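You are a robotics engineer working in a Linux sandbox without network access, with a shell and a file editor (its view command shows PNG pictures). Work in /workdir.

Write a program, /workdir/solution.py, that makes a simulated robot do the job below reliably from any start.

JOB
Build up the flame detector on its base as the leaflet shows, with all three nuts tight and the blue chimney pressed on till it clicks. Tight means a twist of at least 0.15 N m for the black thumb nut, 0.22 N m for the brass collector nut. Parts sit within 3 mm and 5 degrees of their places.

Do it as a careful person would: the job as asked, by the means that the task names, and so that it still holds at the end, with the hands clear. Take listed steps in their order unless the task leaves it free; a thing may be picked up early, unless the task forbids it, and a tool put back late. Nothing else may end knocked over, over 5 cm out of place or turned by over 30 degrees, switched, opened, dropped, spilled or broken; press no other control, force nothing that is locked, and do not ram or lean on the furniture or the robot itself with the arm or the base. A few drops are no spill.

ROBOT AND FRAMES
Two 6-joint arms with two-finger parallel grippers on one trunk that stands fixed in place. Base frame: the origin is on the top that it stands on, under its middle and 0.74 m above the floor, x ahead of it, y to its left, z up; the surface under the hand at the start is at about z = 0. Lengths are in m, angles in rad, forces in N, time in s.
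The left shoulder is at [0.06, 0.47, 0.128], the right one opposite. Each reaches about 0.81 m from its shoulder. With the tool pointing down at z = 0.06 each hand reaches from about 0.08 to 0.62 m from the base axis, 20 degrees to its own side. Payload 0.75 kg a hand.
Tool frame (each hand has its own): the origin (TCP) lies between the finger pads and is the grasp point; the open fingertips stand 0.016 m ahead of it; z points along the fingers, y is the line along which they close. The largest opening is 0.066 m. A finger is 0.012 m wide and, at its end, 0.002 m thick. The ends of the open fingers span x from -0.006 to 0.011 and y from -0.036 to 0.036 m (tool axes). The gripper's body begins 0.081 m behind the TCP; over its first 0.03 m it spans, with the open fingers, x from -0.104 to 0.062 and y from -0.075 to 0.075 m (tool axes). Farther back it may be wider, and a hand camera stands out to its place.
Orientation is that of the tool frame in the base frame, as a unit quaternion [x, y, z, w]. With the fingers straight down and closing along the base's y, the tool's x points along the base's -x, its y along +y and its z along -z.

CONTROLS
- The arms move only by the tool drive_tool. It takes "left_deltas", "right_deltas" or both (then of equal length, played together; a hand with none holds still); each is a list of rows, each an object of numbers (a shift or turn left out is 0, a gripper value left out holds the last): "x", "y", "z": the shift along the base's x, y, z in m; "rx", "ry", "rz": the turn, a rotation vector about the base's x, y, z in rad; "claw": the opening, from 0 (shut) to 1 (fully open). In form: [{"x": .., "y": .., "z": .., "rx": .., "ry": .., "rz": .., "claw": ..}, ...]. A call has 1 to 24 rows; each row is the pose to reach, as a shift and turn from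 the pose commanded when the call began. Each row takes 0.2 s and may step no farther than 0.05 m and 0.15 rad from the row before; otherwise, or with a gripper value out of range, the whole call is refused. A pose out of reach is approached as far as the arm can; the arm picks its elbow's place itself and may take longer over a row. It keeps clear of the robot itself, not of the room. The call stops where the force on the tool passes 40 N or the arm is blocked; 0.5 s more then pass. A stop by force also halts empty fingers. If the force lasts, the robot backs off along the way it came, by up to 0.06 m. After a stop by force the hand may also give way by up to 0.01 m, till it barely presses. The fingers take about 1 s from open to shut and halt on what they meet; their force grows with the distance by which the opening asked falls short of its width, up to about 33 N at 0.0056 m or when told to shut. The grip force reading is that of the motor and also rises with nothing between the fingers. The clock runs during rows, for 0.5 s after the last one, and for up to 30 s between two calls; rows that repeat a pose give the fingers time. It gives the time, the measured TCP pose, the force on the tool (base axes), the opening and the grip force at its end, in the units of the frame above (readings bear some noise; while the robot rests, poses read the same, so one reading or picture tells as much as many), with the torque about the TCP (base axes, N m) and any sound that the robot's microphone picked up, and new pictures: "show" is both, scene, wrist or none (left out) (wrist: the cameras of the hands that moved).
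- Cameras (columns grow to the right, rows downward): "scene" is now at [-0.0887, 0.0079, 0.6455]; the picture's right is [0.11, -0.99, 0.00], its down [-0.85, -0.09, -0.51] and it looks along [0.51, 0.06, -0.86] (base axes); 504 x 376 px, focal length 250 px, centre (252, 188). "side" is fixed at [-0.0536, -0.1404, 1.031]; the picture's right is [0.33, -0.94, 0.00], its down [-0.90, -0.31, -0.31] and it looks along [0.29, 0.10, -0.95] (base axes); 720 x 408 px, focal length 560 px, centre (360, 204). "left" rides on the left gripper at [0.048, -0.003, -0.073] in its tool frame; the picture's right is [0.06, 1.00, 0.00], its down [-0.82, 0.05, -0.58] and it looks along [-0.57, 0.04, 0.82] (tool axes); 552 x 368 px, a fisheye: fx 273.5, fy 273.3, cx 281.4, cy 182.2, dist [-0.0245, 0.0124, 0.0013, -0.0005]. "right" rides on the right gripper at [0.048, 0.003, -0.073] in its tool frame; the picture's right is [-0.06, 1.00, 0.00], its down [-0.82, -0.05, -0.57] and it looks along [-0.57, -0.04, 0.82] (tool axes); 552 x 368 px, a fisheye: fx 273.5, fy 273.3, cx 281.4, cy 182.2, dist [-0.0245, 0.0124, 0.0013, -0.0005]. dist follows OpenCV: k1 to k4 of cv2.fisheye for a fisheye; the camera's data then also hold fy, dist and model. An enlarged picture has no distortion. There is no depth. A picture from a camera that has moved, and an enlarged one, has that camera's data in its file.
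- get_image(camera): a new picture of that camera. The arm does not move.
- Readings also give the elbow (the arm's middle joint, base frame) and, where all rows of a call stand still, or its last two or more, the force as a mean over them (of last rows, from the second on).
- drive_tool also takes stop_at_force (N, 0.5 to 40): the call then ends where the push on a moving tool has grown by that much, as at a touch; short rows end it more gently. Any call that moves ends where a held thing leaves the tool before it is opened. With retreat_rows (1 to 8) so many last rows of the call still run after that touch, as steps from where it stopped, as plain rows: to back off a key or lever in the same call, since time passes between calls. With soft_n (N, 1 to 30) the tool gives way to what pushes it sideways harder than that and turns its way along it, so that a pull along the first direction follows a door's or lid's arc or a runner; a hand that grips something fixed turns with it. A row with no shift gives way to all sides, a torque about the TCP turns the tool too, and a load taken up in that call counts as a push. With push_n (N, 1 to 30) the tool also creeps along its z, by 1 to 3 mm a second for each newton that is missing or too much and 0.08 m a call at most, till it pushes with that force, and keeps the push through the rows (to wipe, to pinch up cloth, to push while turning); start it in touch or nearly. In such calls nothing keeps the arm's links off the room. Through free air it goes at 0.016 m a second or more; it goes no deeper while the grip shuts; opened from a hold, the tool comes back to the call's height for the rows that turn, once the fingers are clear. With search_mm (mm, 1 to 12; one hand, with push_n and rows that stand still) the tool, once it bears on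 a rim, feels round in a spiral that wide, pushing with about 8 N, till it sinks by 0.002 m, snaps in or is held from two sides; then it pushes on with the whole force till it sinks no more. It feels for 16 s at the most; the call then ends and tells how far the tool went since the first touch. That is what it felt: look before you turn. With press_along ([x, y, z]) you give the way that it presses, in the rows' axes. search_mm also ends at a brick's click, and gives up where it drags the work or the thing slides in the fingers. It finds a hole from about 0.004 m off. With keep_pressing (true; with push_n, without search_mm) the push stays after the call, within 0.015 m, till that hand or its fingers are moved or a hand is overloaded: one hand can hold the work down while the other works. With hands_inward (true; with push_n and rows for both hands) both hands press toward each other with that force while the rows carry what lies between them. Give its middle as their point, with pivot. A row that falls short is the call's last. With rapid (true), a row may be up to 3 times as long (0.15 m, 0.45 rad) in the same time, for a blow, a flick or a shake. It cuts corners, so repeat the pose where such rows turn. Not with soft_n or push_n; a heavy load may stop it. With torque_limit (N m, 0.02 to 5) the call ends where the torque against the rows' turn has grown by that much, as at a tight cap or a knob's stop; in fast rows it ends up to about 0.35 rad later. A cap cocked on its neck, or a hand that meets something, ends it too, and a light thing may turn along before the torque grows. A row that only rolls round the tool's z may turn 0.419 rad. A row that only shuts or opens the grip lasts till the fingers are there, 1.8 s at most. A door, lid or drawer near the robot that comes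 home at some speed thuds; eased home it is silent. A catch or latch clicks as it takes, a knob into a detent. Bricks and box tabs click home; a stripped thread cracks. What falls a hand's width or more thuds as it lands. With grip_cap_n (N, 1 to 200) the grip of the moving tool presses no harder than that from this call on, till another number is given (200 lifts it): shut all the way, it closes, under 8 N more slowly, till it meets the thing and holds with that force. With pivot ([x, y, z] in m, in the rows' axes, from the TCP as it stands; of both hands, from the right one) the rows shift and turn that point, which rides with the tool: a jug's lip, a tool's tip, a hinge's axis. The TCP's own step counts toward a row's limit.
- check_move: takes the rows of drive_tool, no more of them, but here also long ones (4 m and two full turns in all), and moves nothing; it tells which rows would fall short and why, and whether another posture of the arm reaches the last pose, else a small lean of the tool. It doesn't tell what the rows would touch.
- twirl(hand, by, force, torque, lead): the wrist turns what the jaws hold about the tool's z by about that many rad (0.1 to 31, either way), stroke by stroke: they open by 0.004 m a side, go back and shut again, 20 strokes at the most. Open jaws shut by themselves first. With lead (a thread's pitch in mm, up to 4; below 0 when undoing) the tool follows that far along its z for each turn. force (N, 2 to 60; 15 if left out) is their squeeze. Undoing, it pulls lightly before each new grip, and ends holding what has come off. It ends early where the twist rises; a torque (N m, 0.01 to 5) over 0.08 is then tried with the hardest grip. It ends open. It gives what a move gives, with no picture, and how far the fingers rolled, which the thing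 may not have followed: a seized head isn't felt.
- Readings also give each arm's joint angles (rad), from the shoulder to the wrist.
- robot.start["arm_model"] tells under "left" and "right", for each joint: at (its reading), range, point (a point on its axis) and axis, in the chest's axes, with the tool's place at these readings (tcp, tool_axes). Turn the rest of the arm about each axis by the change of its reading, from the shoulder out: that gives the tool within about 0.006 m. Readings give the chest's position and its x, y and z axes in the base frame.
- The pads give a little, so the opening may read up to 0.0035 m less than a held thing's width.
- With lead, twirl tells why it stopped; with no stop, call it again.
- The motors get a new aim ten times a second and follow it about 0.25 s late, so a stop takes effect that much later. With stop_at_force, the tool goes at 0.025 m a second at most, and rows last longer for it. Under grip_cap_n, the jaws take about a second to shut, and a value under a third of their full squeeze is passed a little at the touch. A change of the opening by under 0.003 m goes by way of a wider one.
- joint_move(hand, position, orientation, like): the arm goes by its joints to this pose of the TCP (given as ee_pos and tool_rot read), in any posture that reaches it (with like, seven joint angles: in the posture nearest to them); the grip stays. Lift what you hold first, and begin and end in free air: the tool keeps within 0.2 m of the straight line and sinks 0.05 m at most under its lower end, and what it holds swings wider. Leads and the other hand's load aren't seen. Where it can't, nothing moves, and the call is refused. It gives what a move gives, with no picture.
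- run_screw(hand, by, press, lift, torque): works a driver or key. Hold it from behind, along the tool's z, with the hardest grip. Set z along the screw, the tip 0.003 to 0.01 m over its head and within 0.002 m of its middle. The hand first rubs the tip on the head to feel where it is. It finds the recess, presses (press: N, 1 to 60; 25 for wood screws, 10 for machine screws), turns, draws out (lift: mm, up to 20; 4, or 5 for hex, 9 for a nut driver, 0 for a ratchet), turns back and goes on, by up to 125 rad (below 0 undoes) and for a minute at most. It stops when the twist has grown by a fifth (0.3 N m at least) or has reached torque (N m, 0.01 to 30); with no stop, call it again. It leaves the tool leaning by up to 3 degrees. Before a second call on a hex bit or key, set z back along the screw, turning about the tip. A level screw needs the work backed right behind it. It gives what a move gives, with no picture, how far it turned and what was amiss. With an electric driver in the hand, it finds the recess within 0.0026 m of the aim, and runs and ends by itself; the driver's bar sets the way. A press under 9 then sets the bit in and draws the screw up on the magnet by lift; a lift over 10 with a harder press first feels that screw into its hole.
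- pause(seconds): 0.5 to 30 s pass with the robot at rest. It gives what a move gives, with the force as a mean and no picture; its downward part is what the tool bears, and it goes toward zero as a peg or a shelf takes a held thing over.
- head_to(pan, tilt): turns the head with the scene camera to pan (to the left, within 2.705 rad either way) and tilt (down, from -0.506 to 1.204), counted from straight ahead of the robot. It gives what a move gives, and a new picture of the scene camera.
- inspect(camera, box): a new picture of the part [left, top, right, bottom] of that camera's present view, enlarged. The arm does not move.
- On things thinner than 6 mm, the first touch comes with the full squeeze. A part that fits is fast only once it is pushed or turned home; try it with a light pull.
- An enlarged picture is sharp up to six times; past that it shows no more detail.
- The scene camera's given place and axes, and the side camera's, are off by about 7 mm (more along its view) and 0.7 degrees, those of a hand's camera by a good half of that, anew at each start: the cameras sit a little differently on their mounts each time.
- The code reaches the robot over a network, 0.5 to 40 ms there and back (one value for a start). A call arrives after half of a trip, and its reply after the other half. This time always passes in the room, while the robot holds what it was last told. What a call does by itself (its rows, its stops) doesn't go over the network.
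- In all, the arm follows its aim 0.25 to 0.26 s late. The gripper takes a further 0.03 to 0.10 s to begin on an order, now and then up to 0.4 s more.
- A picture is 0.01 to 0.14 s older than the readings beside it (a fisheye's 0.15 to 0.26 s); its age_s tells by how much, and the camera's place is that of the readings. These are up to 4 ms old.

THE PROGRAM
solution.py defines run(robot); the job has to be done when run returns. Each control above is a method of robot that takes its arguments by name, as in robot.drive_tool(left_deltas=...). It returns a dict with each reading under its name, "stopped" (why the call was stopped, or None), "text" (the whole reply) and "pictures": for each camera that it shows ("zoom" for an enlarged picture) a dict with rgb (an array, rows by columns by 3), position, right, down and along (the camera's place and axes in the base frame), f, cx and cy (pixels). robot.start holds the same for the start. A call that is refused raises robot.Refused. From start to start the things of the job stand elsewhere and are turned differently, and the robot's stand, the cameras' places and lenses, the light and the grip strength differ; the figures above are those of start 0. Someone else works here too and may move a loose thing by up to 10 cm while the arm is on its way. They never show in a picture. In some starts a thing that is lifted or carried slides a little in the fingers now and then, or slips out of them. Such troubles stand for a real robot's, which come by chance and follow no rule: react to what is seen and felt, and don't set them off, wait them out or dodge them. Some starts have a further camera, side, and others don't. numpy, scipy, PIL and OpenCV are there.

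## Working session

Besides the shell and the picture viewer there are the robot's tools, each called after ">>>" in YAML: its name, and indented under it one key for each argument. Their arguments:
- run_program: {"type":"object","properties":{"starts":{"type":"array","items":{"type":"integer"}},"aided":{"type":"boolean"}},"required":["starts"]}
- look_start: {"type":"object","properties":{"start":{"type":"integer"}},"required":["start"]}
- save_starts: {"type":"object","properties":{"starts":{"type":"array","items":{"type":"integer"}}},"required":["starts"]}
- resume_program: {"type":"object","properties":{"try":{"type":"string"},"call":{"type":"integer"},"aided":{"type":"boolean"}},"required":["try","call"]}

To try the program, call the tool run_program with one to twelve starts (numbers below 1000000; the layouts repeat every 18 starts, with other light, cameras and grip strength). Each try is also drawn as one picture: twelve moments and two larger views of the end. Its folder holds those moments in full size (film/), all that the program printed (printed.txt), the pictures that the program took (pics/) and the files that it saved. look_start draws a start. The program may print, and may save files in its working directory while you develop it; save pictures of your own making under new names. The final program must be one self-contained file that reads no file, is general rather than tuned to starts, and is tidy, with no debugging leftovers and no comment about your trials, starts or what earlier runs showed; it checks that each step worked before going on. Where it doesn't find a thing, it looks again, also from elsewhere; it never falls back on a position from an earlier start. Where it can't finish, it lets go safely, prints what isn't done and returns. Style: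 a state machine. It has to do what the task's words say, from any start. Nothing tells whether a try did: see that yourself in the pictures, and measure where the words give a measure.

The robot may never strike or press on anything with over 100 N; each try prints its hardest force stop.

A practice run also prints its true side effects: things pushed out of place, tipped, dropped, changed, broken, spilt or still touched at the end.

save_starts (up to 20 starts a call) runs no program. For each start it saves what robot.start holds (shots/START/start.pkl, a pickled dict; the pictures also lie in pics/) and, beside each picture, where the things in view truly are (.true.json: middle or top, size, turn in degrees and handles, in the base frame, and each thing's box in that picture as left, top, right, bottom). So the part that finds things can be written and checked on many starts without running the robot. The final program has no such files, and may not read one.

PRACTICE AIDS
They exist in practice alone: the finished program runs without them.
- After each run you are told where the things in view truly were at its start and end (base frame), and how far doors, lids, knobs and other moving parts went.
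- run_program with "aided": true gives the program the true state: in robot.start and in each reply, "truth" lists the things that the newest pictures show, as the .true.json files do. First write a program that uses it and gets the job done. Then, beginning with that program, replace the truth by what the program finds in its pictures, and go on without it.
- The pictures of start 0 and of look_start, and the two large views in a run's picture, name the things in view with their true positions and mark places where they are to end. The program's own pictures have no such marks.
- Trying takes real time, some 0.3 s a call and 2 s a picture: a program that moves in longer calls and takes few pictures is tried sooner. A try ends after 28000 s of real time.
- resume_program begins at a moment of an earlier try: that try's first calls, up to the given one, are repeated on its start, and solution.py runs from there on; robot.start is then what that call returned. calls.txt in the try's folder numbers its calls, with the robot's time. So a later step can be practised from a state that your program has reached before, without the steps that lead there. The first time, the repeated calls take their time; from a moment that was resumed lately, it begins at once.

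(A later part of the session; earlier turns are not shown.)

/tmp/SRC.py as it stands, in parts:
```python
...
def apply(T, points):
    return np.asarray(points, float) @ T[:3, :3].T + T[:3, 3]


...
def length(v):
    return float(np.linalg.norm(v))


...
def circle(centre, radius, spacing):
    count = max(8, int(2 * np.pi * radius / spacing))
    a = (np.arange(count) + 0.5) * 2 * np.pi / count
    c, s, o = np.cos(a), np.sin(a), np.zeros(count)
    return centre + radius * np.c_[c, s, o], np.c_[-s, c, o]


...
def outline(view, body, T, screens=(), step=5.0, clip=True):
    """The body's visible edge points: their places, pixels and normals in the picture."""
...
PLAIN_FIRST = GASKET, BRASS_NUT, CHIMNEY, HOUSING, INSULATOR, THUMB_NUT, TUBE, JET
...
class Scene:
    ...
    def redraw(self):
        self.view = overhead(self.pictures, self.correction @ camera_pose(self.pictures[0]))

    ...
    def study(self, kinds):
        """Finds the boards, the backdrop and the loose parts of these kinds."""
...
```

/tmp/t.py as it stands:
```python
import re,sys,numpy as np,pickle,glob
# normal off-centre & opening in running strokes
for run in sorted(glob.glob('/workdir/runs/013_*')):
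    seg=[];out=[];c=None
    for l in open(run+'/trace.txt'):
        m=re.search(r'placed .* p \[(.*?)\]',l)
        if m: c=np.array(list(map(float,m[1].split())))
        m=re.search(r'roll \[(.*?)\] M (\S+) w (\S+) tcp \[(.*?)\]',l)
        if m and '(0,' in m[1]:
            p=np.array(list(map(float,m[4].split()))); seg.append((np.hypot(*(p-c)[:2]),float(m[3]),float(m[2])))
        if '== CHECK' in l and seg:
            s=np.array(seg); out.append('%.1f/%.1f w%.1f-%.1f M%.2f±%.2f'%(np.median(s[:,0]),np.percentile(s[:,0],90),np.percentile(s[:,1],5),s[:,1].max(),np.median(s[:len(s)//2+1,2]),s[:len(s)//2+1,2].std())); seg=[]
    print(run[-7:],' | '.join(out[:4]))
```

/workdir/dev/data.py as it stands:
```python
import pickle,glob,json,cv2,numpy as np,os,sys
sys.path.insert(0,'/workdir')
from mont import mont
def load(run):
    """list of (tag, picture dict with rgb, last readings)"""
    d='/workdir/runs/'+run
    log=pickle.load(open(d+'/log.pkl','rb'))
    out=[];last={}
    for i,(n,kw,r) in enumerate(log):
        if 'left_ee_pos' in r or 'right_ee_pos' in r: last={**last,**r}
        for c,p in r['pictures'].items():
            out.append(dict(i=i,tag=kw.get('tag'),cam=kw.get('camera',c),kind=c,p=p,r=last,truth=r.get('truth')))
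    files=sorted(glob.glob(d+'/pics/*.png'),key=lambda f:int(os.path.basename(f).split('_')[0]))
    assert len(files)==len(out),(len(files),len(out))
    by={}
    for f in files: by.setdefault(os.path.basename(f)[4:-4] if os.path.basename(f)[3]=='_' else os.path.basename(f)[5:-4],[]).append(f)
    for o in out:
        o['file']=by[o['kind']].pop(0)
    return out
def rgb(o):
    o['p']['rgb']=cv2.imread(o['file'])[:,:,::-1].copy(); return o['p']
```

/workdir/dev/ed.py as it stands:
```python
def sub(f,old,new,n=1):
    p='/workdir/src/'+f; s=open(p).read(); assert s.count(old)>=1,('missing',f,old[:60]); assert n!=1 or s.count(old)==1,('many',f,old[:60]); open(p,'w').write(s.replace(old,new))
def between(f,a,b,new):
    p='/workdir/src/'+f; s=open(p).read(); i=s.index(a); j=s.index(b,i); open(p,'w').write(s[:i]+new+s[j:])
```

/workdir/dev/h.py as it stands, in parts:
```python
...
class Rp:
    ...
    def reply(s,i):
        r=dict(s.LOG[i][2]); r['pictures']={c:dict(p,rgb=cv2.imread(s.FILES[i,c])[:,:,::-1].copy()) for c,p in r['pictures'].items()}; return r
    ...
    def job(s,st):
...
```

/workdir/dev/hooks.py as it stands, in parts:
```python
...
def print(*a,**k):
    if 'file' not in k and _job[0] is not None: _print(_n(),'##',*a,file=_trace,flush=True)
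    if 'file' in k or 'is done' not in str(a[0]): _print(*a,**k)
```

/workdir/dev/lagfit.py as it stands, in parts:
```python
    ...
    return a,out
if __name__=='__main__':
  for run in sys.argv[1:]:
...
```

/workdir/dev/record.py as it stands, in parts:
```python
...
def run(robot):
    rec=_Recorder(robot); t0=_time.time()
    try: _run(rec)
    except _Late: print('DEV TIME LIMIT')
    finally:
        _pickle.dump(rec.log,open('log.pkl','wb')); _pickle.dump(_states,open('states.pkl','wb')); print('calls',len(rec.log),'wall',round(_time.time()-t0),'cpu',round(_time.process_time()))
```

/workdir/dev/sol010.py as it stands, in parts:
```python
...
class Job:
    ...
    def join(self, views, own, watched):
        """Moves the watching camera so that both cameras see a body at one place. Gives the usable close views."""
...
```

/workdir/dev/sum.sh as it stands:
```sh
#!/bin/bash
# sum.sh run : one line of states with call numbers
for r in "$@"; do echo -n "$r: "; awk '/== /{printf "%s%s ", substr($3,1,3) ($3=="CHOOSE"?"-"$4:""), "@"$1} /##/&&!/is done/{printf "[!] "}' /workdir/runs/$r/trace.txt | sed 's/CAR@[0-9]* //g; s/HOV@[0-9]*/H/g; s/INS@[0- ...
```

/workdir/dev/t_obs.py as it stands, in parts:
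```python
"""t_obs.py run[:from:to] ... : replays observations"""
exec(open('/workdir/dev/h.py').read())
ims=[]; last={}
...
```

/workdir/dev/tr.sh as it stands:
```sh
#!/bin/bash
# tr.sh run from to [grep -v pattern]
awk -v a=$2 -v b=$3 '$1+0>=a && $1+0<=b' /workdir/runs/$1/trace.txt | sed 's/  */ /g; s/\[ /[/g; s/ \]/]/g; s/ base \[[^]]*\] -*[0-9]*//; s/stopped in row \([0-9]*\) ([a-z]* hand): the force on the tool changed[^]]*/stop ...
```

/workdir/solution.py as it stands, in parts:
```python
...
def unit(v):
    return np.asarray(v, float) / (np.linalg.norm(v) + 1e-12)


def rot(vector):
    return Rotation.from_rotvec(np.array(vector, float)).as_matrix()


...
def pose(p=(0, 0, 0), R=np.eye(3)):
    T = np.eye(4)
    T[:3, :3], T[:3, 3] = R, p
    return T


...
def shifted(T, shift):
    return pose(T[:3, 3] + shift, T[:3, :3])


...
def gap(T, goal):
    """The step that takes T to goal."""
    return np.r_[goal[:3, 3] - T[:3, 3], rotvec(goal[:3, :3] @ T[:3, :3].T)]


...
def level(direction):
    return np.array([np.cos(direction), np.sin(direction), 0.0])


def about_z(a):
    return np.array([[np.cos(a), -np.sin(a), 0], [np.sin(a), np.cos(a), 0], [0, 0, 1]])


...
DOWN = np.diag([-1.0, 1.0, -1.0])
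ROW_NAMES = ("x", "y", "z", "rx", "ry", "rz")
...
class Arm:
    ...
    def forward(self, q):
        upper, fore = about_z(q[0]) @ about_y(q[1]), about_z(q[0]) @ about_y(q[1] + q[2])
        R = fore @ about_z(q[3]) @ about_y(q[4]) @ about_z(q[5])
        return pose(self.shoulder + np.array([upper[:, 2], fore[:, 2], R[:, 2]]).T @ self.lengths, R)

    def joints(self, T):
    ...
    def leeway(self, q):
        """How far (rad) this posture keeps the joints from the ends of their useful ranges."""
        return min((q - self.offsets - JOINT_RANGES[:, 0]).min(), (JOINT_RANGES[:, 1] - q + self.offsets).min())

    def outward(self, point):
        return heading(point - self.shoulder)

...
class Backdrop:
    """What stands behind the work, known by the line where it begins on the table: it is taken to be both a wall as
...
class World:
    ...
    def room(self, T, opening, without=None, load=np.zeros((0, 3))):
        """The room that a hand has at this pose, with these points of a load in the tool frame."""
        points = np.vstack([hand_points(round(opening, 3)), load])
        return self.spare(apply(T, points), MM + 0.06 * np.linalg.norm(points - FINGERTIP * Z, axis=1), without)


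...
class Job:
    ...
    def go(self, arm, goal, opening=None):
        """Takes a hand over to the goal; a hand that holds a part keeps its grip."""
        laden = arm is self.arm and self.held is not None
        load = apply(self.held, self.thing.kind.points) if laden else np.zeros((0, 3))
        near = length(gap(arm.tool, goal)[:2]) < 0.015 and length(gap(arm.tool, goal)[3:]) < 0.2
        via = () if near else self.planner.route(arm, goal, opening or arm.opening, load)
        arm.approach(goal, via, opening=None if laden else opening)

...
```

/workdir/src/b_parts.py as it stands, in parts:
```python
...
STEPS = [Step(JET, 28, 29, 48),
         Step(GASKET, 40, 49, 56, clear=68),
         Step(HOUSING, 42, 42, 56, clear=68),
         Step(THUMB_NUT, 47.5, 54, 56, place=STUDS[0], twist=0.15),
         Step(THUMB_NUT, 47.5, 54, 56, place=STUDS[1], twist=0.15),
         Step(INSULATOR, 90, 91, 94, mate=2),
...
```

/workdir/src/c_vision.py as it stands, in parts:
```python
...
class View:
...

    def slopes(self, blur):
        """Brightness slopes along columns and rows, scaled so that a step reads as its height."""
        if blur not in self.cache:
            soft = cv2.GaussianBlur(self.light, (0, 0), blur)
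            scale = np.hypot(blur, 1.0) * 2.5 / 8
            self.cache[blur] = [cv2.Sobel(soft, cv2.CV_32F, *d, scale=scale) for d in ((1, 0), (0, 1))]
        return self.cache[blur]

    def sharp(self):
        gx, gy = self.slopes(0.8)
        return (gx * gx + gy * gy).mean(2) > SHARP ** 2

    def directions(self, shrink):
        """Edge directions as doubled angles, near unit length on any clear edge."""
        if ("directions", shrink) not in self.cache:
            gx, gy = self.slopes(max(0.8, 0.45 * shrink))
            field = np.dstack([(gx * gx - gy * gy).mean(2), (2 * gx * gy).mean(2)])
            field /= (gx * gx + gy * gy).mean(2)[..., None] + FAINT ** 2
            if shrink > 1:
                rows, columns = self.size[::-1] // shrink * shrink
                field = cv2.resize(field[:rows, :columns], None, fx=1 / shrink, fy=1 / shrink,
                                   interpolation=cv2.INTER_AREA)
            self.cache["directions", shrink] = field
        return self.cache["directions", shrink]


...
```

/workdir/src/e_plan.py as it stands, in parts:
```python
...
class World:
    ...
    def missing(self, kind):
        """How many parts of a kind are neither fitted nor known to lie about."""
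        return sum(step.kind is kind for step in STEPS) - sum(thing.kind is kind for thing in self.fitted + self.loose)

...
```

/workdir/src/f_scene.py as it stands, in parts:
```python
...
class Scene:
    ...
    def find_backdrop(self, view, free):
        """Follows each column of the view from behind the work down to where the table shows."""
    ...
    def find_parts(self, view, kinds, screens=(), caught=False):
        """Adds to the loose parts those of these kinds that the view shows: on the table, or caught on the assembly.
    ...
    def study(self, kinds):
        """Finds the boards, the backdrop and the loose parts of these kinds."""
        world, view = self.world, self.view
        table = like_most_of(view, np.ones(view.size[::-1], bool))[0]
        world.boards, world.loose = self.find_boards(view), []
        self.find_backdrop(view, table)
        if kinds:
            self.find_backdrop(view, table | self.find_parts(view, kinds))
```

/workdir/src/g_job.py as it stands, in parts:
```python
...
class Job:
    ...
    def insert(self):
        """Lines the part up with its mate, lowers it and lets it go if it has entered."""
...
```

```bash
cd /workdir; ls runs/014_start26 runs/014_start33 runs/014_start24 2>&1 | tr '\n' ' '; cat runs/014_start26/printed.txt runs/014_start33/printed.txt; tail -3 runs/014_start26/trace.txt runs/014_start33/trace.txt | cut -c1-150; tail -2 runs/014_start26/calls.txt | cut -c1-200; free -m; cat /sys/fs/cgroup/memory.max /sys/fs/cgroup/memory.peak /sys/fs/cgroup/memory.events 2>/dev/null; df -h /workdir | tail -1; du -sh runs
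```

```text
runs/014_start24: 0033_scene.jpg pics printed.txt solution.py trace.txt  runs/014_start26: 0030_scene.jpg 0033_exam.jpg 0035_exam.jpg 0041_held.jpg 0046_obs.jpg calls.txt film film.png pics printed.txt solution.py trace.txt  runs/014_start33: 0030_scene.jpg 0032_exam.jpg 0034_exam.jpg calls.txt film film.png pics printed.txt solution.py trace.txt 46 137.1 s inspect
47 164.2 s drive_tool
               total        used        free      shared  buff/cache   available
Mem:            3987         402        3503          13         313        3585
Swap:              0           0           0
/dev/vda        252G  4.2G   77G   6% /
2.6G	runstail: option used in invalid context -- 3
```

```bash
cd /workdir && (dmesg 2>/dev/null | grep -i -E "oom|killed" | tail -6 | cut -c1-220); tail -n 3 runs/014_start26/trace.txt | cut -c1-150; cat dev/t_scene.py | head -40; cat dev/lib.py | head -20
```

```text
41 == HOVER 0 left t 121.9
46 obs [0.62, 0.64, (0.62, 0.29)] p [ 1.7 -4.9 64.8] tilt 1.4 yaw 59.3 change [-0.  -0.2  0.3] [0.4 0.  0.8] TRUE [ 2.  -4.  64.6] yaw 205 tilt 1 base
46 == INSERT 0 left t 131.9
exec(open('/workdir/dev/lib.py').read())
S=pickle.load(open('/tmp/scenes.pkl','rb')); ims=[]
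_c=candidates; cand={}
def candidates(view,world,kind,un,bh,*a):
    r=_c(view,world,kind,un,bh,*a); cand[kind]=[round(float(f.support),2) for f in r]; cand['un']=un&~bh; return r
for run,P,truth,k in [S[int(a)] for a in sys.argv[1:]]:
    r=Fake(0); arms=[Arm(r,s) for s in('left','right')]; w=World(arms); sc=Scene(None,w); sc.pictures=P; t0=time.process_time()
    w.fitted=[Thing(s.kind,s.seat) for s in STEPS[:k]]
    tb=[t for t in truth if t['name']=='detector base'][0]; TB=pose([*tb['centre'][:2],0.004],about_z((tb['yaw']+90)*DEG))
    v=overhead(P,camera_pose(P[0])); B=sc.find_base(v); print(run,'base err',gap(TB,B)[:2]/MM,round(gap(TB,B)[5]/DEG,1),end=' ')
    w.base=TB; sc.correct(TB@inv(B)); sc.study(PLAIN_FIRST); v=sc.view; print('cpu %.1f'%(time.process_time()-t0))
    for kind in PLAIN_FIRST:
        s=''
        for t in w.loose:
            if t.kind is kind:
                tt=min([x for x in truth if x['name']==kind.name]or[dict(centre=0*Z,tilt=0)],key=lambda x:length(x['centre']-t.middle)); s+=' %s %.0f/%d'%(((t.middle-tt['centre'])/MM).round().astype(int),angle(t.T[:3,2],Z)/DEG,tt['tilt'])
        print('   %-8s'%kind.name.split()[-1][:8],s,cand[kind])
    im=v.rgb[:,:,::-1].copy(); im[cand['un']]=(255,0,255)
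    for b,T in w.robot+w.fixtures()+[(t.kind.body,t.T) for t in w.loose]:
        for p in outline(v,b,T,step=3)[1]: cv2.circle(im,(int(p[0]),int(p[1])),1,(0,255,0),-1)
    for x,y in zip(w.backdrop.xs,w.backdrop.ys): p=v.project(np.array([x,y,0])); cv2.circle(im,(int(p[0]),int(p[1])),2,(0,0,255),-1)
    ims.append(cv2.resize(im,None,fx=0.65,fy=0.65,interpolation=cv2.INTER_AREA))
if len(ims)%2: ims.append(ims[0]*0)
cv2.imwrite('/tmp/m.png',np.vstack([np.hstack(ims[i:i+2]) for i in range(0,len(ims),2)]))
import glob,pickle,json,time,sys
src=''.join(open(f).read() for f in sorted(glob.glob('/workdir/src/[a-g]_*.py')))
exec(compile(src,'SRC','exec'))
open('/tmp/SRC.py','w').write(src)
import linecache; linecache.cache['SRC']=(len(src),None,src.splitlines(True),'SRC')
np.set_printoptions(precision=1,suppress=True,linewidth=250)
KINDS={k.name:k for k in (JET,GASKET,HOUSING,THUMB_NUT,INSULATOR,TUBE,BRASS_NUT,CHIMNEY)}
class Fake:
    def __init__(s,n): s.start=pickle.load(open(f'/workdir/shots/{n}/start.pkl','rb'))
def truth_of(n):
    out={}
    for f in glob.glob(f'/workdir/shots/{n}/pics/*.true.json'):
        d=json.load(open(f))
        for t in (d if isinstance(d,list) else d['things']): out[t['name'],tuple(t.get('centre',()))]=t
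    return list(out.values())
def world_of(truth,arms,rng=None):
    w=World(arms); tall=[]
    for t in truth:
        c=np.array(t['centre']); R=about_z((t.get('yaw',0)+90)*DEG)
        if t['name']=='detector base': w.base=pose([*c[:2],0.004],R)
```

```bash
cd /workdir && python3 - <<'E'
exec(open('dev/ed.py').read())
between('c_vision.py','    def slopes(self, blur):','    def sharp(self):','''    def slopes(self, blur, keep=True):
        """Brightness slopes along columns and rows, scaled so that a step reads as its height."""
        if blur in self.cache:
            return self.cache[blur]
        soft = cv2.GaussianBlur(self.light, (0, 0), blur)
        slopes = [cv2.Sobel(soft, cv2.CV_32F, *d, scale=np.hypot(blur, 1.0) * 2.5 / 8) for d in ((1, 0), (0, 1))]
        if keep:
            self.cache[blur] = slopes
        return slopes

''')
sub('c_vision.py','gx, gy = self.slopes(max(0.8, 0.45 * shrink))','gx, gy = self.slopes(max(0.8, 0.45 * shrink), keep=False)')
sub('f_scene.py','''            self.find_backdrop(view, table | self.find_parts(view, kinds))
''','''            self.find_backdrop(view, table | self.find_parts(view, kinds))
        view.cache.clear()
''')
E
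python3 /tmp/t.py | tail -3 | cut -c1-100; dev/tr.sh 014_start32 28 200 'settle|rise' | cut -c1-200 | head -60
```

```text
correct now 221 peak 290
study now 244 peak 321
[]
31 offsets [-0.5 0 0.2 2.7 0.5 -1] [0.8 0.5 -0.5 -0.2 -1.2 -0.4].2
31 parts gask [-1 5 0] 0/0 nut [-3 2 5] 1/0 chim [-1 2 1] 95/95 hous [8 6 -10] 1/0 insu [-1 2 0] 1/0 insu [1 2 0] 3/0 nut [-1 4 0] 3/0 nut [0 3 0] 1/0 tube [-2 2 -1] 0/0 MISSING ['flame jet'
31 == CHOOSE 0 right t 62.8
31 == SEARCH 0 right t 62.8
37 placed [0.59, 0.75] NONE TRUE [-79 196 -4.4] yaw 44 tilt 0
39 parts jet [89 -135 33] 68/0
39 == CHOOSE 0 left t 104.7
39 plan 6.1 left lean 36 tool [-0.53, 0.03, -0.85] open 25 cpu 2.5
41 exam flame jet False 0.25 mid [274.7 112.7 47.2] tilt 110 moved [9.5 -8.1 -5.5] err [98.7 -143.3 27.2] tilt 0
43 exam flame jet True 0.54 mid [264.6 122.4 28.6] tilt 70 moved [-0.7 1.7 -24.1] err [88.6 -133.6 8.6] tilt 0
43 == PICK 0 left t 148.1
43 plan 19.6 left lean 75 tool [-0.14, -0.38, -0.91] open 25 cpu 1.0
45 exam flame jet False 0.20 mid [261.3 125.3 39.5] tilt 82 moved [-6.5 6 -1.1] err [85.3 -130.7 19.5] tilt 0
45 ## Step 1: the flame jet is no longer where it was.
45 == RECOVER 0 left t 157.0
47 == SURVEY 0 left t 163.6
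58 parts gask [-1 5 0] 1/0 nut [-3 2 5] 0/0 chim [-1 2 0] 95/95 hous [8 6 -10] 1/0 insu [-1 2 0] 2/0 insu [2 2 0] 3/0 nut [-1 4 0] 3/0 nut [0 4 0] 1/0 tube [-2 2 -1] 0/0 MISSING ['flame jet'
58 == CHOOSE 0 left t 179.8
58 == SEARCH 0 left t 179.8
66 placed [0.59, 0.75] NONE TRUE [-79 196 -4.4] yaw 44 tilt 0
68 parts jet [90 -135 33] 68/0
68 == CHOOSE 0 left t 241.2
68 plan 5.9 left lean 36 tool [-0.52, 0.02, -0.85] open 25 cpu 2.0
70 exam flame jet False 0.27 mid [249.6 133.2 66.4] tilt 106 moved [-15.9 12.6 13.4] err [73.6 -122.8 46.4] tilt 0
72 exam flame jet True 0.74 mid [260.2 111.6 38] tilt 171 moved [-5.3 -8.9 -15] err [84.2 -144.4 18] tilt 0
72 == PICK 0 left t 262.8
72 plan inf cpu 2.4
72 ## Step 1: no hand can get at the flame jet.
72 == RECOVER 0 left t 262.8
74 == SURVEY 0 left t 272.8
85 parts gask [-1 5 0] 1/0 nut [-3 2 5] 0/0 chim [-1 2 0] 95/95 hous [8 6 -10] 1/0 insu [-1 2 0] 2/0 insu [1 2 0] 3/0 nut [-1 4 0] 3/0 nut [0 3 0] 1/0 tube [-2 2 -1] 0/0 MISSING ['flame jet'
85 == CHOOSE 0 left t 289.2
85 == SEARCH 0 left t 289.2
93 placed [0.59, 0.74] NONE TRUE [-79 196 -4.4] yaw 44 tilt 0
95 parts jet [100 -262 -2] 83/0
95 == CHOOSE 0 left t 351.8
95 plan 12.3 left lean 48 tool [-0.58, -0.04, -0.82] open 19 cpu 1.0
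99 exam flame jet True 0.83 mid [275.9 -0.6 16.1] tilt 115 moved [0.1 5.6 -2] err [99.9 -256.6 -3.9] tilt 0
99 == PICK 0 left t 372.5
99 plan inf cpu 2.2
99 ## Step 1: no hand can get at the flame jet.
99 == RECOVER 0 left t 372.5
101 == SURVEY 0 left t 382.0
110 parts gask [-1 5 0] 1/0 nut [-3 2 5] 0/0 chim [-1 2 0] 95/95 hous [8 6 -10] 1/0 insu [-1 2 0] 2/0 insu [1 2 0] 3/0 nut [-1 4 0] 3/0 nut [0 4 0] 1/0 tube [-2 2 -1] 0/0 MISSING ['flame jet
110 == CHOOSE 0 left t 391.6
110 == SEARCH 0 left t 391.6
118 placed [0.59, 0.74] NONE TRUE [-79 196 -4.4] yaw 44 tilt 0
120 parts jet [100 -262 -2] 81/0
120 == CHOOSE 0 left t 436.2
120 plan 12.1 left lean 48 tool [-0.55, -0.03, -0.84] open 19 cpu 0.6
123 exam flame jet True 0.65 mid [276.8 -5 13.1] tilt 109 moved [1.1 0.8 -5.2] err [100.8 -261 -6.9] tilt 0
123 == PICK 0 left t 451.6
123 plan 23.4 right lean 90 tool [-0.2, 0.47, -0.86] open 25 cpu 15.2
128 exam flame jet False 0.09 mid [277.2 -2.2 15.3] tilt 106 moved [0.8 2.4 1.1] err [101.2 -258.2 -4.7] tilt 0
128 ## Step 1: the flame jet is no longer where it was.
128 == RECOVER 0 right t 490.4
130 == SURVEY 0 right t 496.8
140 parts gask [-1 5 0] 1/0 nut [-3 2 5] 0/0 chim [-1 2 0] 95/95 hous [8 6 -10] 1/0 insu [-1 2 0] 2/0 insu [1 2 0] 3/0 nut [-1 4 0] 3/0 nut [0 3 0] 1/0 tube [-2 2 -1] 0/0 MISSING ['flame jet
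140 == CHOOSE 0 right t 515.1
140 == SEARCH 0 right t 515.1
```

```bash
cd /workdir && python3 - <<'E'
import cv2,numpy as np
d='runs/014_start32/'
a=cv2.imread(d+'0031_scene.jpg'); print(a.shape)
ims=[cv2.resize(cv2.imread(d+f),(360,360)) for f in ('0039_scene.jpg','0072_exam.jpg','0095_scene.jpg','0099_exam.jpg')]
cv2.imwrite('/tmp/m.png',np.vstack([a,np.hstack(ims)]))
E
```

```text
(813, 1440, 3)
```

View /tmp/m.png

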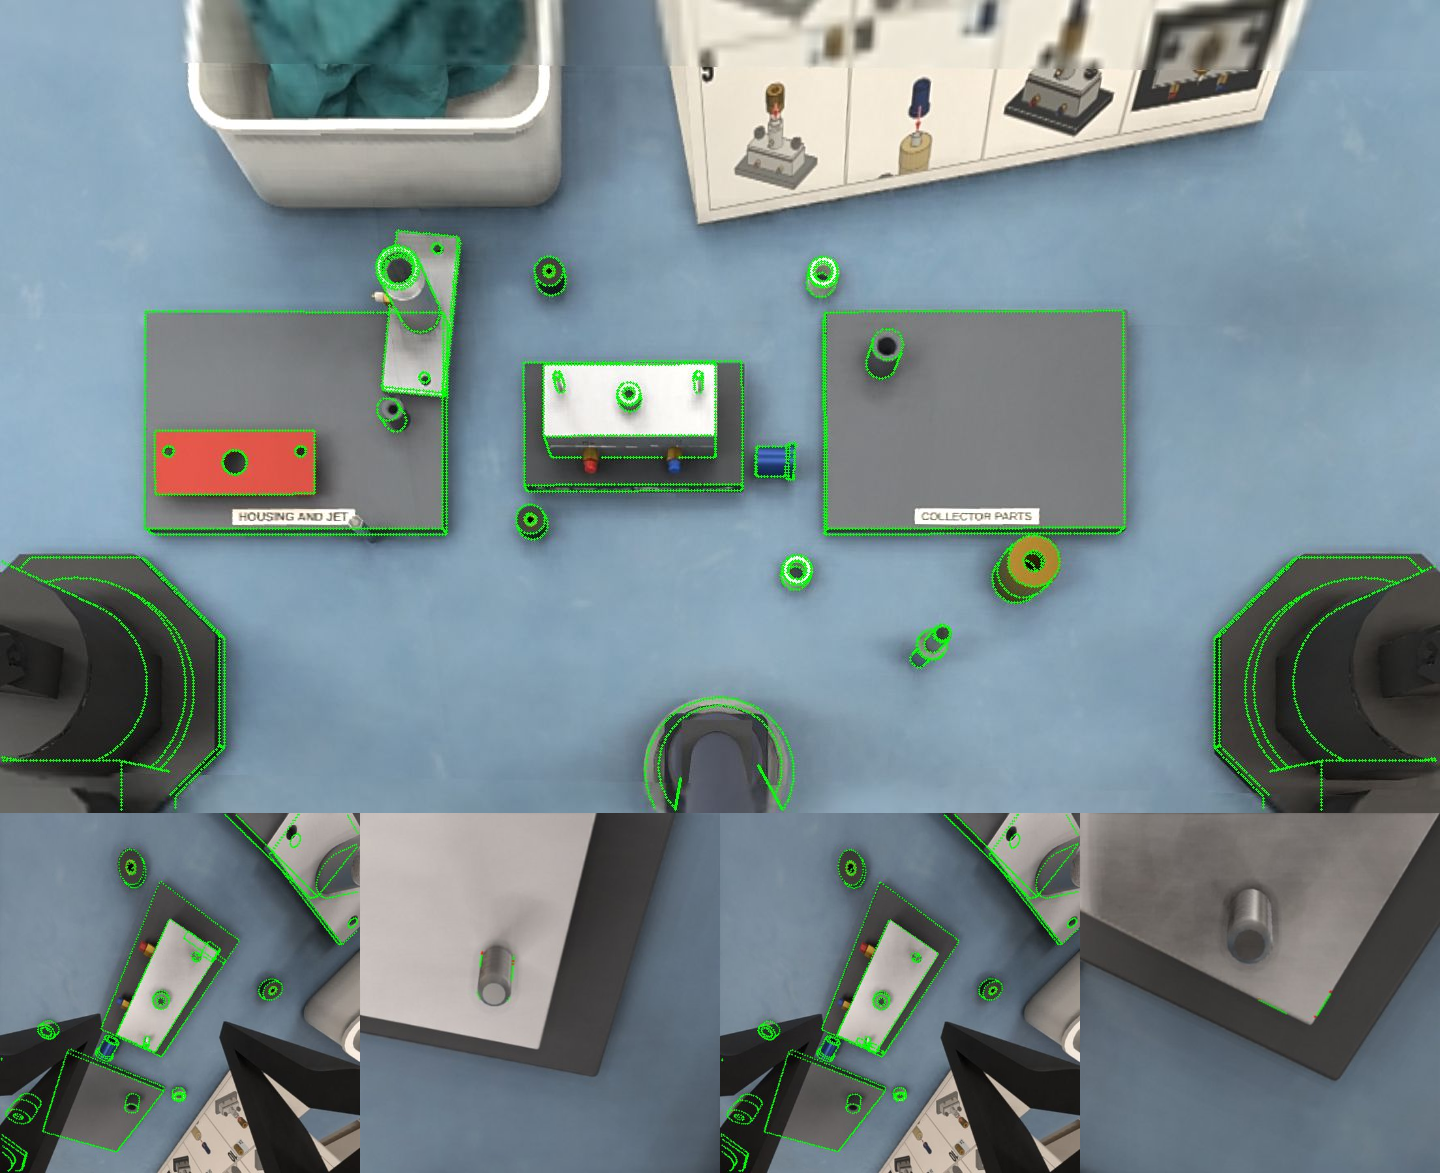

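```bash
cd /workdir && dev/sum.sh 014_start25; n=$(grep "CHOOSE 6" runs/014_start25/trace.txt | head -1 | cut -d' ' -f1); dev/tr.sh 014_start25 $n $((n+110)) 'settle|rise|parts|== (REC|SUR|CHO|CHE)' | cut -c1-170 | head -50
```

```text
014_start25: SUR@0 CAL@12 | 0@33 P H I C | 1@68 P H I C | 2@92 P H I C | 3@123 P H I C SCR@158 C | 4@241 P [!] REC@250 SUR@252 | 4@264 P [!] REC@272 SUR@274 | 4@285 P H [!] REC@304 SUR@305 H I C SCR@346 C | 5@401 P H I C | 6@437 SEA@437 | 6@446 P [!] REC@452 SUR@454 | 6@465 SEA@465 | 6@475 P [!] REC@480 SUR@482 | 6@494 SEA@494 | 6@504 P [!] REC@506 C [!] SUR@517 | 6@529 SEA@529 | 6@538 P [!] REC@546 C | 6@552 P [!] REC@562 C [!] SUR@573 | 6@585 SEA@585 | 6@595 P [!] REC@599 C [!] SUR@610 | 6@622 SEA@622 | 6@632 P [!] REC@637 C | 6@643 [!] SUR@647 | 6@659 SEA@659 | 6@669 P [!] REC@674 SUR@676 | 6@688 SEA@688 | 6@698 P [!] REC@704 C [!] SUR@716 | 6@728 SEA@728 | 6@738 P [!] GIV@743 [!] [!] 
437 placed [0.55, 0.65, (0.56, 0.48)] p [0.5 0.9 90.4] tilt 0.2 yaw 0.0 TRUE [1 1 90] yaw 114 tilt 0
437 ## Step 6 is done: the white insulator is in its place.
437 == SEARCH 6 right t 1367.8
444 placed [0.67, 0.65] NONE TRUE [-87.6 -193.6 -24.8] yaw 23 tilt 101
446 plan 3.0 left lean 0 tool [0.04, -0.01, -1.0] open 27 cpu 3.8
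448 exam collector tube True 0.33 mid [239.1 63.1 88.9] tilt 69 moved [-19 -2.9 1.4] err [76.1 196.1 76.9] tilt 101
448 == PICK 6 left t 1417.3
448 plan 6.9 right lean 24 tool [0.02, 0.57, -0.82] open 27 cpu 1.9
452 exam collector tube False 0.19 mid [241 58.3 84.2] tilt 56 moved [-0.4 -4.4 -4.8] err [78 191.3 72.2] tilt 101
452 ## Step 7: the collector tube is no longer where it was.
465 == SEARCH 6 right t 1452.2
473 placed [0.69, 0.68] NONE TRUE [-87.6 -193.6 -24.8] yaw 23 tilt 101
475 plan 2.9 left lean 0 tool [-0.01, -0.02, -1.0] open 27 cpu 2.8
477 exam collector tube True 0.33 mid [238.8 64.5 92.9] tilt 70 moved [-17.8 -1.2 5.1] err [75.8 197.5 80.9] tilt 101
477 == PICK 6 left t 1515.3
477 plan 7.4 right lean 24 tool [0.01, 0.57, -0.82] open 21 cpu 2.2
480 exam collector tube False 0.18 mid [241.6 59.6 83.6] tilt 59 moved [0.6 -2.5 -4.6] err [78.6 192.6 71.6] tilt 101
480 ## Step 7: the collector tube is no longer where it was.
494 == SEARCH 6 right t 1553.6
502 placed [0.69, 0.67] NONE TRUE [-87.6 -193.6 -24.8] yaw 23 tilt 101
504 plan 2.8 left lean 0 tool [-0.0, -0.02, -1.0] open 27 cpu 2.7
506 exam collector tube True 0.88 mid [259.3 62.7 79.3] tilt 178 moved [2.5 -3.7 -9] err [96.3 195.7 67.3] tilt 101
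506 == PICK 6 left t 1619.1
506 plan inf cpu 1.0
506 ## Step 7: no hand can get at the collector tube.
512 placed [0.69, 0.66] NONE TRUE [-87.6 -193.6 -24.8] yaw 23 tilt 101
517 placed [0.69, 0.65] NONE TRUE [-87.6 -193.6 -24.8] yaw 23 tilt 101
517 ## The collector tube is not in its place.
529 == SEARCH 6 left t 1664.9
536 placed [0.68, 0.68] NONE TRUE [-87.6 -193.6 -24.8] yaw 23 tilt 101
538 plan inf cpu 0.9
540 exam collector tube True 0.44 mid [262.4 57 83.1] tilt 15 moved [4.6 -11.2 0.9] err [99.4 190 71.1] tilt 101
540 == PICK 6 left t 1719.9
540 plan 2.9 left lean 0 tool [-0.02, 0.02, -1.0] open 27 cpu 2.9
542 exam collector tube True 0.37 mid [258.4 63 80.8] tilt 0 moved [0.8 -1.9 -0.7] err [95.4 196 68.8] tilt 101
544 push [-0.2 -0.1 -22.6] went [-1 2.5 -20] F [-1.3 3.8 -2.4] w 27.3 ['stop22] TRUE [-87.6 -193.6 -24.8] yaw 23 tilt 101
545 push [0 0 -2.6] went [0.1 -0.3 0.1] F [-0.6 1.1 0.6] w 27.3 TRUE [-87.6 -193.6 -24.8] yaw 23 tilt 101
546 ## Step 7: the fingers missed the collector tube.
```

```bash
cd /workdir && dev/sum.sh 014_start27 | cut -c1-420; n=$(grep "CHOOSE 7" runs/014_start27/trace.txt | head -1 | cut -d' ' -f1); dev/tr.sh 014_start27 $n $((n+75)) 'settle|rise|== (REC|SUR|CHO|CHE)' | cut -c1-170 | head -30; echo; n=$(grep "CHOOSE 7" runs/014_start34/trace.txt | head -1 | cut -d' ' -f1); dev/tr.sh 014_start34 $n $((n+40)) 'rise|== (REC|SUR|CHO|CHE)' | cut -c1-190 | head -24
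```

```text
014_start27: SUR@0 CAL@10 | 0@31 P H I C | 1@67 P H I C | 2@94 P H I H I C | 3@143 P [!] REC@155 SUR@157 | 3@166 P H I C SCR@205 C | 4@271 P H I C SCR@308 C | 5@375 [!] SUR@380 | 5@391 P H I C | 6@431 P H I C | 7@471 SEA@471 | 7@481 P [!] REC@486 SUR@488 | 7@499 SEA@499 | 7@508 P [!] REC@515 SUR@517 | 7@526 SEA@526 | 7@539 P [!] REC@544 SUR@546 | 7@557 SEA@557 | 7@567 P [!] REC@574 SUR@576 | 7@585 SEA@585 | 7@595 P [
471 placed [0.59, 0.58, (0.52, 0.6)] p [1.4 -0.3 63.9] tilt 1.1 yaw 0.1 TRUE [2 0 63.2] yaw 162 tilt 0
471 ## Step 7 is done: the collector tube is in its place.
471 == SEARCH 7 left t 1441.7
476 placed [0.59, 0.61] NONE TRUE [1 0 90] yaw 90 tilt 0
478 parts MISSING ['white insulator']
481 parts insu [-12 -56 -39] 89/0
481 plan 10.4 right lean 60 tool [0.44, 0.51, -0.74] open 37 cpu 1.9
483 exam white insulator True 0.36 mid [185.8 -57.2 103.1] tilt 87 moved [-8.1 -11.9 42.3] err [-20.2 -68.2 3.1] tilt 0
483 == PICK 7 right t 1492.0
483 plan 3.8 right lean 36 tool [-0.77, -0.01, -0.64] open 37 cpu 2.4
486 exam white insulator False 0.05 mid [185.4 -54.2 103] tilt 90 moved [-0.5 3 -0.1] err [-20.6 -65.2 3] tilt 0
486 ## Step 8: the white insulator is no longer where it was.
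499 parts nut [2 -3 0] 0/0 chim [3 -2 0] 1/0 MISSING ['white insulator']
499 == SEARCH 7 right t 1530.6
506 placed [0.58, 0.61, (0.51, 0.23)] NONE TRUE [1 0 90] yaw 90 tilt 0
508 parts insu [-17 -37 -33] 91/0
508 plan 5.3 left lean 48 tool [0.68, 0.02, -0.73] open 31 cpu 3.0
512 exam white insulator True 0.69 mid [181 -14.9 72.1] tilt 96 moved [-7.9 11 4.7] err [-25 -25.9 -27.9] tilt 0
512 == PICK 7 left t 1593.2
512 plan 7.4 left lean 48 tool [0.59, 0.0, -0.81] open 31 cpu 2.8
515 exam white insulator False 0.06 mid [179.5 -17.2 69.4] tilt 85 moved [-1.5 -2.3 -2.6] err [-26.5 -28.2 -30.6] tilt 0
515 ## Step 8: the white insulator is no longer where it was.
526 parts nut [2 -3 0] 0/0 chim [3 -2 0] 1/0 MISSING ['white insulator']
526 == SEARCH 7 left t 1625.6
534 placed [0.59, 0.6] NONE TRUE [1 0 90] yaw 90 tilt 0
536 parts MISSING ['white insulator']
539 parts insu [-9 -54 -38] 94/0
539 plan 10.4 right lean 60 tool [0.43, 0.45, -0.78] open 37 cpu 1.5
541 exam white insulator True 0.36 mid [186.8 -55 102.4] tilt 93 moved [-10 -11.8 40.5] err [-19.2 -66 2.4] tilt 0
541 == PICK 7 right t 1704.5

416 placed [0.63, 0.65, (0.57, 0.56)] p [1.3 1.1 64.5] tilt 0.3 yaw 0.1 TRUE [2 2 63.2] yaw 32 tilt 0
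416 ## Step 7 is done: the collector tube is in its place.
416 plan 1.7 right lean 12 tool [-0.03, -0.24, -0.97] open 37 cpu 0.4
419 exam white insulator True 0.73 mid [135.6 -364 7] tilt 0 moved [2.7 2.4 0.8] err [0.6 0 1] tilt 0
419 == PICK 7 right t 1272.3
419 plan 1.5 right lean 12 tool [-0.14, -0.15, -0.98] open 37 cpu 0.2
421 exam white insulator True 0.64 mid [135.9 -363.8 6.5] tilt 1 moved [0.4 0.1 -0.5] err [0.9 0.2 0.5] tilt 0
425 settle calls 4 miss [-1.7 0.9 -3.5] [0.2 -0.1 0.4]
426 push [0.1 -0.1 -14.7] went [-0.2 -0.3 -0.3] F [1.1 0.2 1.4] w 36.9 ['right hand out of reach, approached as far as the arm can: row 4 (row 4: the arm would mee'] TRUE [-119 -424 -4] yaw 
427 push [0 0 -14.4] went [-0.3 -0.2 -0.2] F [0.4 -0.5 1.4] w 36.9 ['right hand out of reach, approached as far as the arm can: row 4 (row 4: the arm would mee'] TRUE [-119 -424 -4] yaw 38 t
427 ## Step 8: the fingers met something on their way to the white insulator.
440 parts nut [-4 0 5] 1/0 chim [-2 -2 0] 1/0 insu [-2 -2 0] 2/0
440 plan 1.8 right lean 12 tool [-0.03, -0.23, -0.97] open 37 cpu 0.3
442 exam white insulator True 0.72 mid [135.6 -364.2 6.8] tilt 1 moved [2.7 2.2 0.5] err [0.6 -0.2 0.8] tilt 0
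442 == PICK 7 right t 1341.1
442 plan 1.5 right lean 12 tool [-0.14, -0.15, -0.98] open 37 cpu 0.3
444 exam white insulator True 0.63 mid [136.1 -363.8 6.8] tilt 1 moved [0.5 0.4 0] err [1.1 0.2 0.8] tilt 0
447 settle calls 3 miss [-0.8 -0.8 -0.3] [-0.2 0.2 0.2]
448 push [0 0 -11.6] went [-0.3 -0.3 -0.2] F [1.1 0.1 0.7] w 37.3 ['right hand out of reach, approached as far as the arm can: row 3 (row 3: the arm would mee'] TRUE [-119 -424 -4] yaw 38 ti
449 push [0 0 -11.4] went [0.3 0.4 -4.5] F [-0.1 -0.7 2.4] w 37.3 ['right hand out of reach, approached as far as the arm can: row 9 (row 9: the arm would mee'] TRUE [-119 -424 -4] yaw 38 ti
449 ## Step 8: the fingers met something on their way to the white insulator.
```

```bash
cd /workdir; python3 - <<'E'
import pickle
L=pickle.load(open('runs/014_start34/log.pkl','rb'))
print([l for l in L[426][2]['text'].split('\n') if 'reach' in l][0][:400])
E
cat > dev/t_sc.py <<'E'
"""t_sc.py run[:call] ... : replays the head camera's survey"""
exec(open('/workdir/dev/h.py').read())
import os
_c=candidates; cand={}; ims=[]
def candidates(view,world,kind,un,bh,*a):
    r=_c(view,world,kind,un,bh,*a); cand.setdefault(kind,[]).extend(r); cand.setdefault('un',[]).append(un&~bh); return r
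def scene_of(arg):
    run,*sel=arg.split(':'); R=Rp(run); call=int(sel[0]) if sel else 0
    st=[s for s in R.states if s['what'] in('choose','carry') and s['i']>=call][0]; j=R.job(st)
    i=[i for i,l in enumerate(R.LOG) if l[0]=='head_to' and i<=st['i']][-1]; P=[R.reply(i)['pictures']['scene']]; truth=list(R.LOG[i][2].get('truth') or []); i+=1
    while R.LOG[i][0]=='inspect' and R.LOG[i][1]['camera']=='scene':
        P.append(R.reply(i)['pictures']['zoom']); truth+=[t for t in R.LOG[i][2].get('truth') or [] if t not in truth]; i+=1
    j.scene.pictures=P; j.scene.redraw(); return j,truth
if __name__=='__main__':
  for arg in sys.argv[1:]:
    j,truth=scene_of(arg); w=j.world; cand.clear(); t0=time.process_time(); j.scene.study(PLAIN_FIRST); v=j.scene.view; s=''
    for kind in PLAIN_FIRST:
        tr=[np.array(x['centre']) for x in truth if x['name']==kind.name]
        ok=lambda T:any(length(apply(T,kind.middle)-c)<0.022 for c in tr)
        good=sorted([f.support for f in cand.get(kind,[]) if ok(f.T)],reverse=True)[:sum(st.kind is kind for st in STEPS)]; bad=max([f.support for f in cand.get(kind,[]) if not ok(f.T)],default=0)
        s+=' %s%s%s %s/%02d'%(kind.name.split()[-1][:3],'-MISS' if w.missing(kind) else '','-FALSE' if any(t.kind is kind and not ok(t.T) for t in w.loose) else '',','.join('%02d'%(100*g) for g in good),100*bad)
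    print(arg[:3],arg[9:],s,'cpu %.0f'%(time.process_time()-t0),flush=True)
    im=v.rgb[:,:,::-1].copy(); un=cand['un'][int(os.environ.get('UN',0))]; im[un]=im[un]*0.4+np.array((255,0,255))*0.6
    for b,T in w.robot+[(t.kind.body,t.T) for t in w.loose]:
        for p in outline(v,b,T,step=3)[1]: cv2.circle(im,(int(p[0]),int(p[1])),1,(0,255,0),-1)
    ims.append(cv2.resize(im,None,fx=0.65,fy=0.65,interpolation=cv2.INTER_AREA))
  if len(ims)%2: ims.append(ims[0]*0)
  cv2.imwrite('/tmp/m.png',np.vstack([np.hstack(ims[i:i+2]) for i in range(0,min(4,len(ims)),2)]))
E
python3 dev/t_sc.py 014_start32 014_start25; python3 - <<'E'
import cv2,glob,numpy as np
a=cv2.imread('/tmp/m.png'); f=sorted(glob.glob('/workdir/runs/014_start27/pics/*scene*.png')); import pickle,sys
sys.path.insert(0,'/workdir/dev'); from data import load
o=[o for o in load('014_start27') if o['kind']=='scene' and 485<o['i']<500][0]; b=cv2.resize(cv2.imread(o['file']),None,fx=1.4,fy=1.4); b=np.pad(b,((0,0),(0,a.shape[1]-b.shape[1]),(0,0))); cv2.imwrite('/tmp/m.png',np.vstack([a,b]))
E
```

```text
right hand out of reach, approached as far as the arm can: row 4 (row 4: the arm would meet the robot's body; short by 0.004 m and 0.0 rad)
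014 32  gas 87/19 nut 61/00 chi 52/00 hou 56/11 ins 65,65/00 nut 75,68/39 tub 60/02 jet-MISS 06/07 cpu 19
014 25  gas 85/21 nut 60/37 chi 62/00 hou 47/05 ins 56,55/14 nut-FALSE 68,27/30 tub-FALSE /35 jet 52/19 cpu 20
```

View /tmp/m.png

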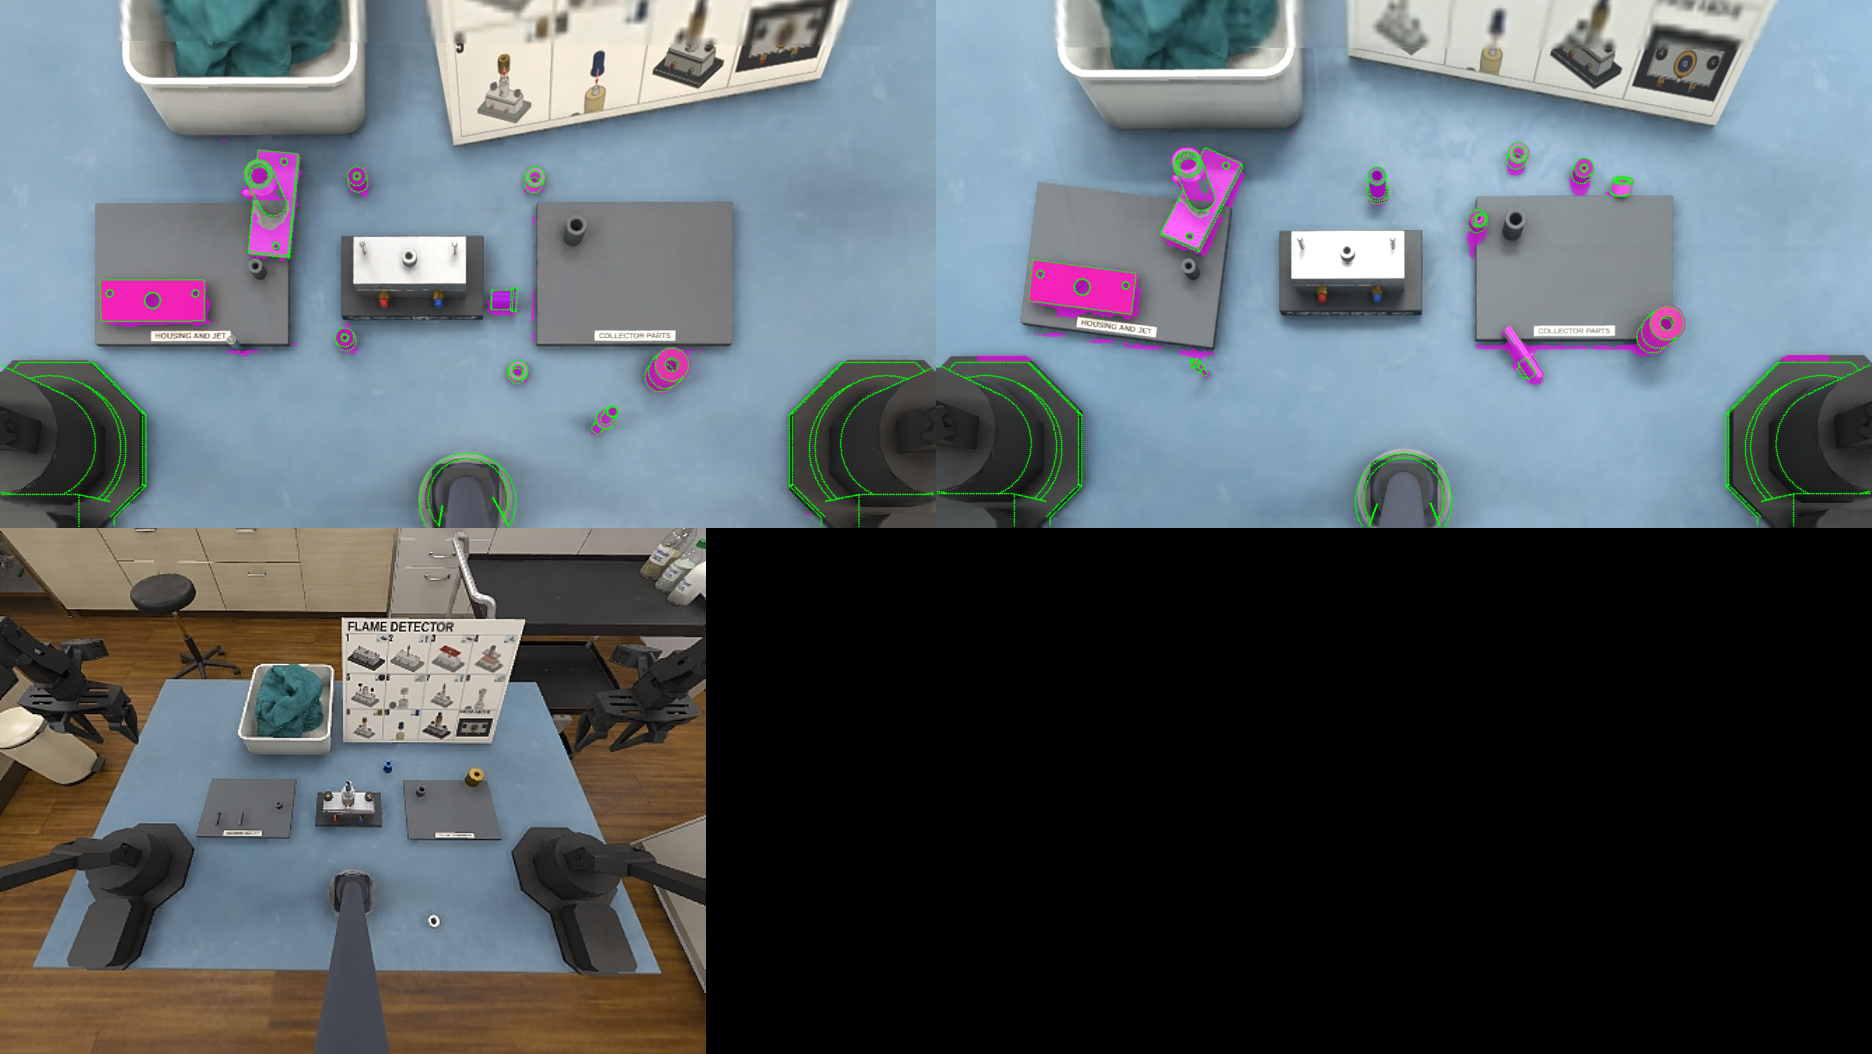

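```bash
cd /workdir && cat > dev/e9.py <<'E'


def run(robot):
    import pickle
    j = Job(robot); j.world.base = pose([0.255, 0.06, 0.004]); j.world.backdrop = Backdrop((0,), (0.43,)); a = j.arms[1]; out = []
    j.go(a, pose([0.2, -0.3, 0.2], DOWN), 0.04)
    rng = np.random.default_rng(0); shown = 0
    for k in range(260):
        foot = k < 170
        p = np.r_[(a.shoulder[:2] if foot else [0, 0]) + level(rng.uniform(0.2, 2.3) if foot else rng.uniform(-2.2, 0.3))[:2] * rng.uniform(*((0.115, 0.2) if foot else (0.07, 0.18))), 0.022]
        T = pose(p, rot(level(rng.uniform(0, 6.3)) * rng.uniform(0, 0.6)) @ about_z(a.outward(p) + rng.uniform(-2.5, 2.5)) @ DOWN)
        if a.leeway(a.joints(T)) < 0.08: continue
        o = a.forward(a.q)
        rows = [dict(zip(ROW_NAMES, map(float, gap(o, U)))) for U in (pose([*(p[:2] + 0.08 * unit(p[:2] - (a.shoulder[:2] if foot else 0))), 0.15], T[:3, :3]), shifted(T, 0.04 * Z), T)]
        try: r = robot.check_move(right_deltas=rows)
        except robot.Refused as e: print('REF', e); continue
        out.append((T, foot, r['text'], j.world.room(T, 0.037)))
        if shown < 2 and ('short' in r['text']) == bool(shown): shown += 1; print({k: v for k, v in r.items() if k != 'truth'})
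    pickle.dump(out, open('cm.pkl', 'wb'))
E
cat src/[a-g]_*.py dev/e9.py > solution.py
```

```text
(no output)
```

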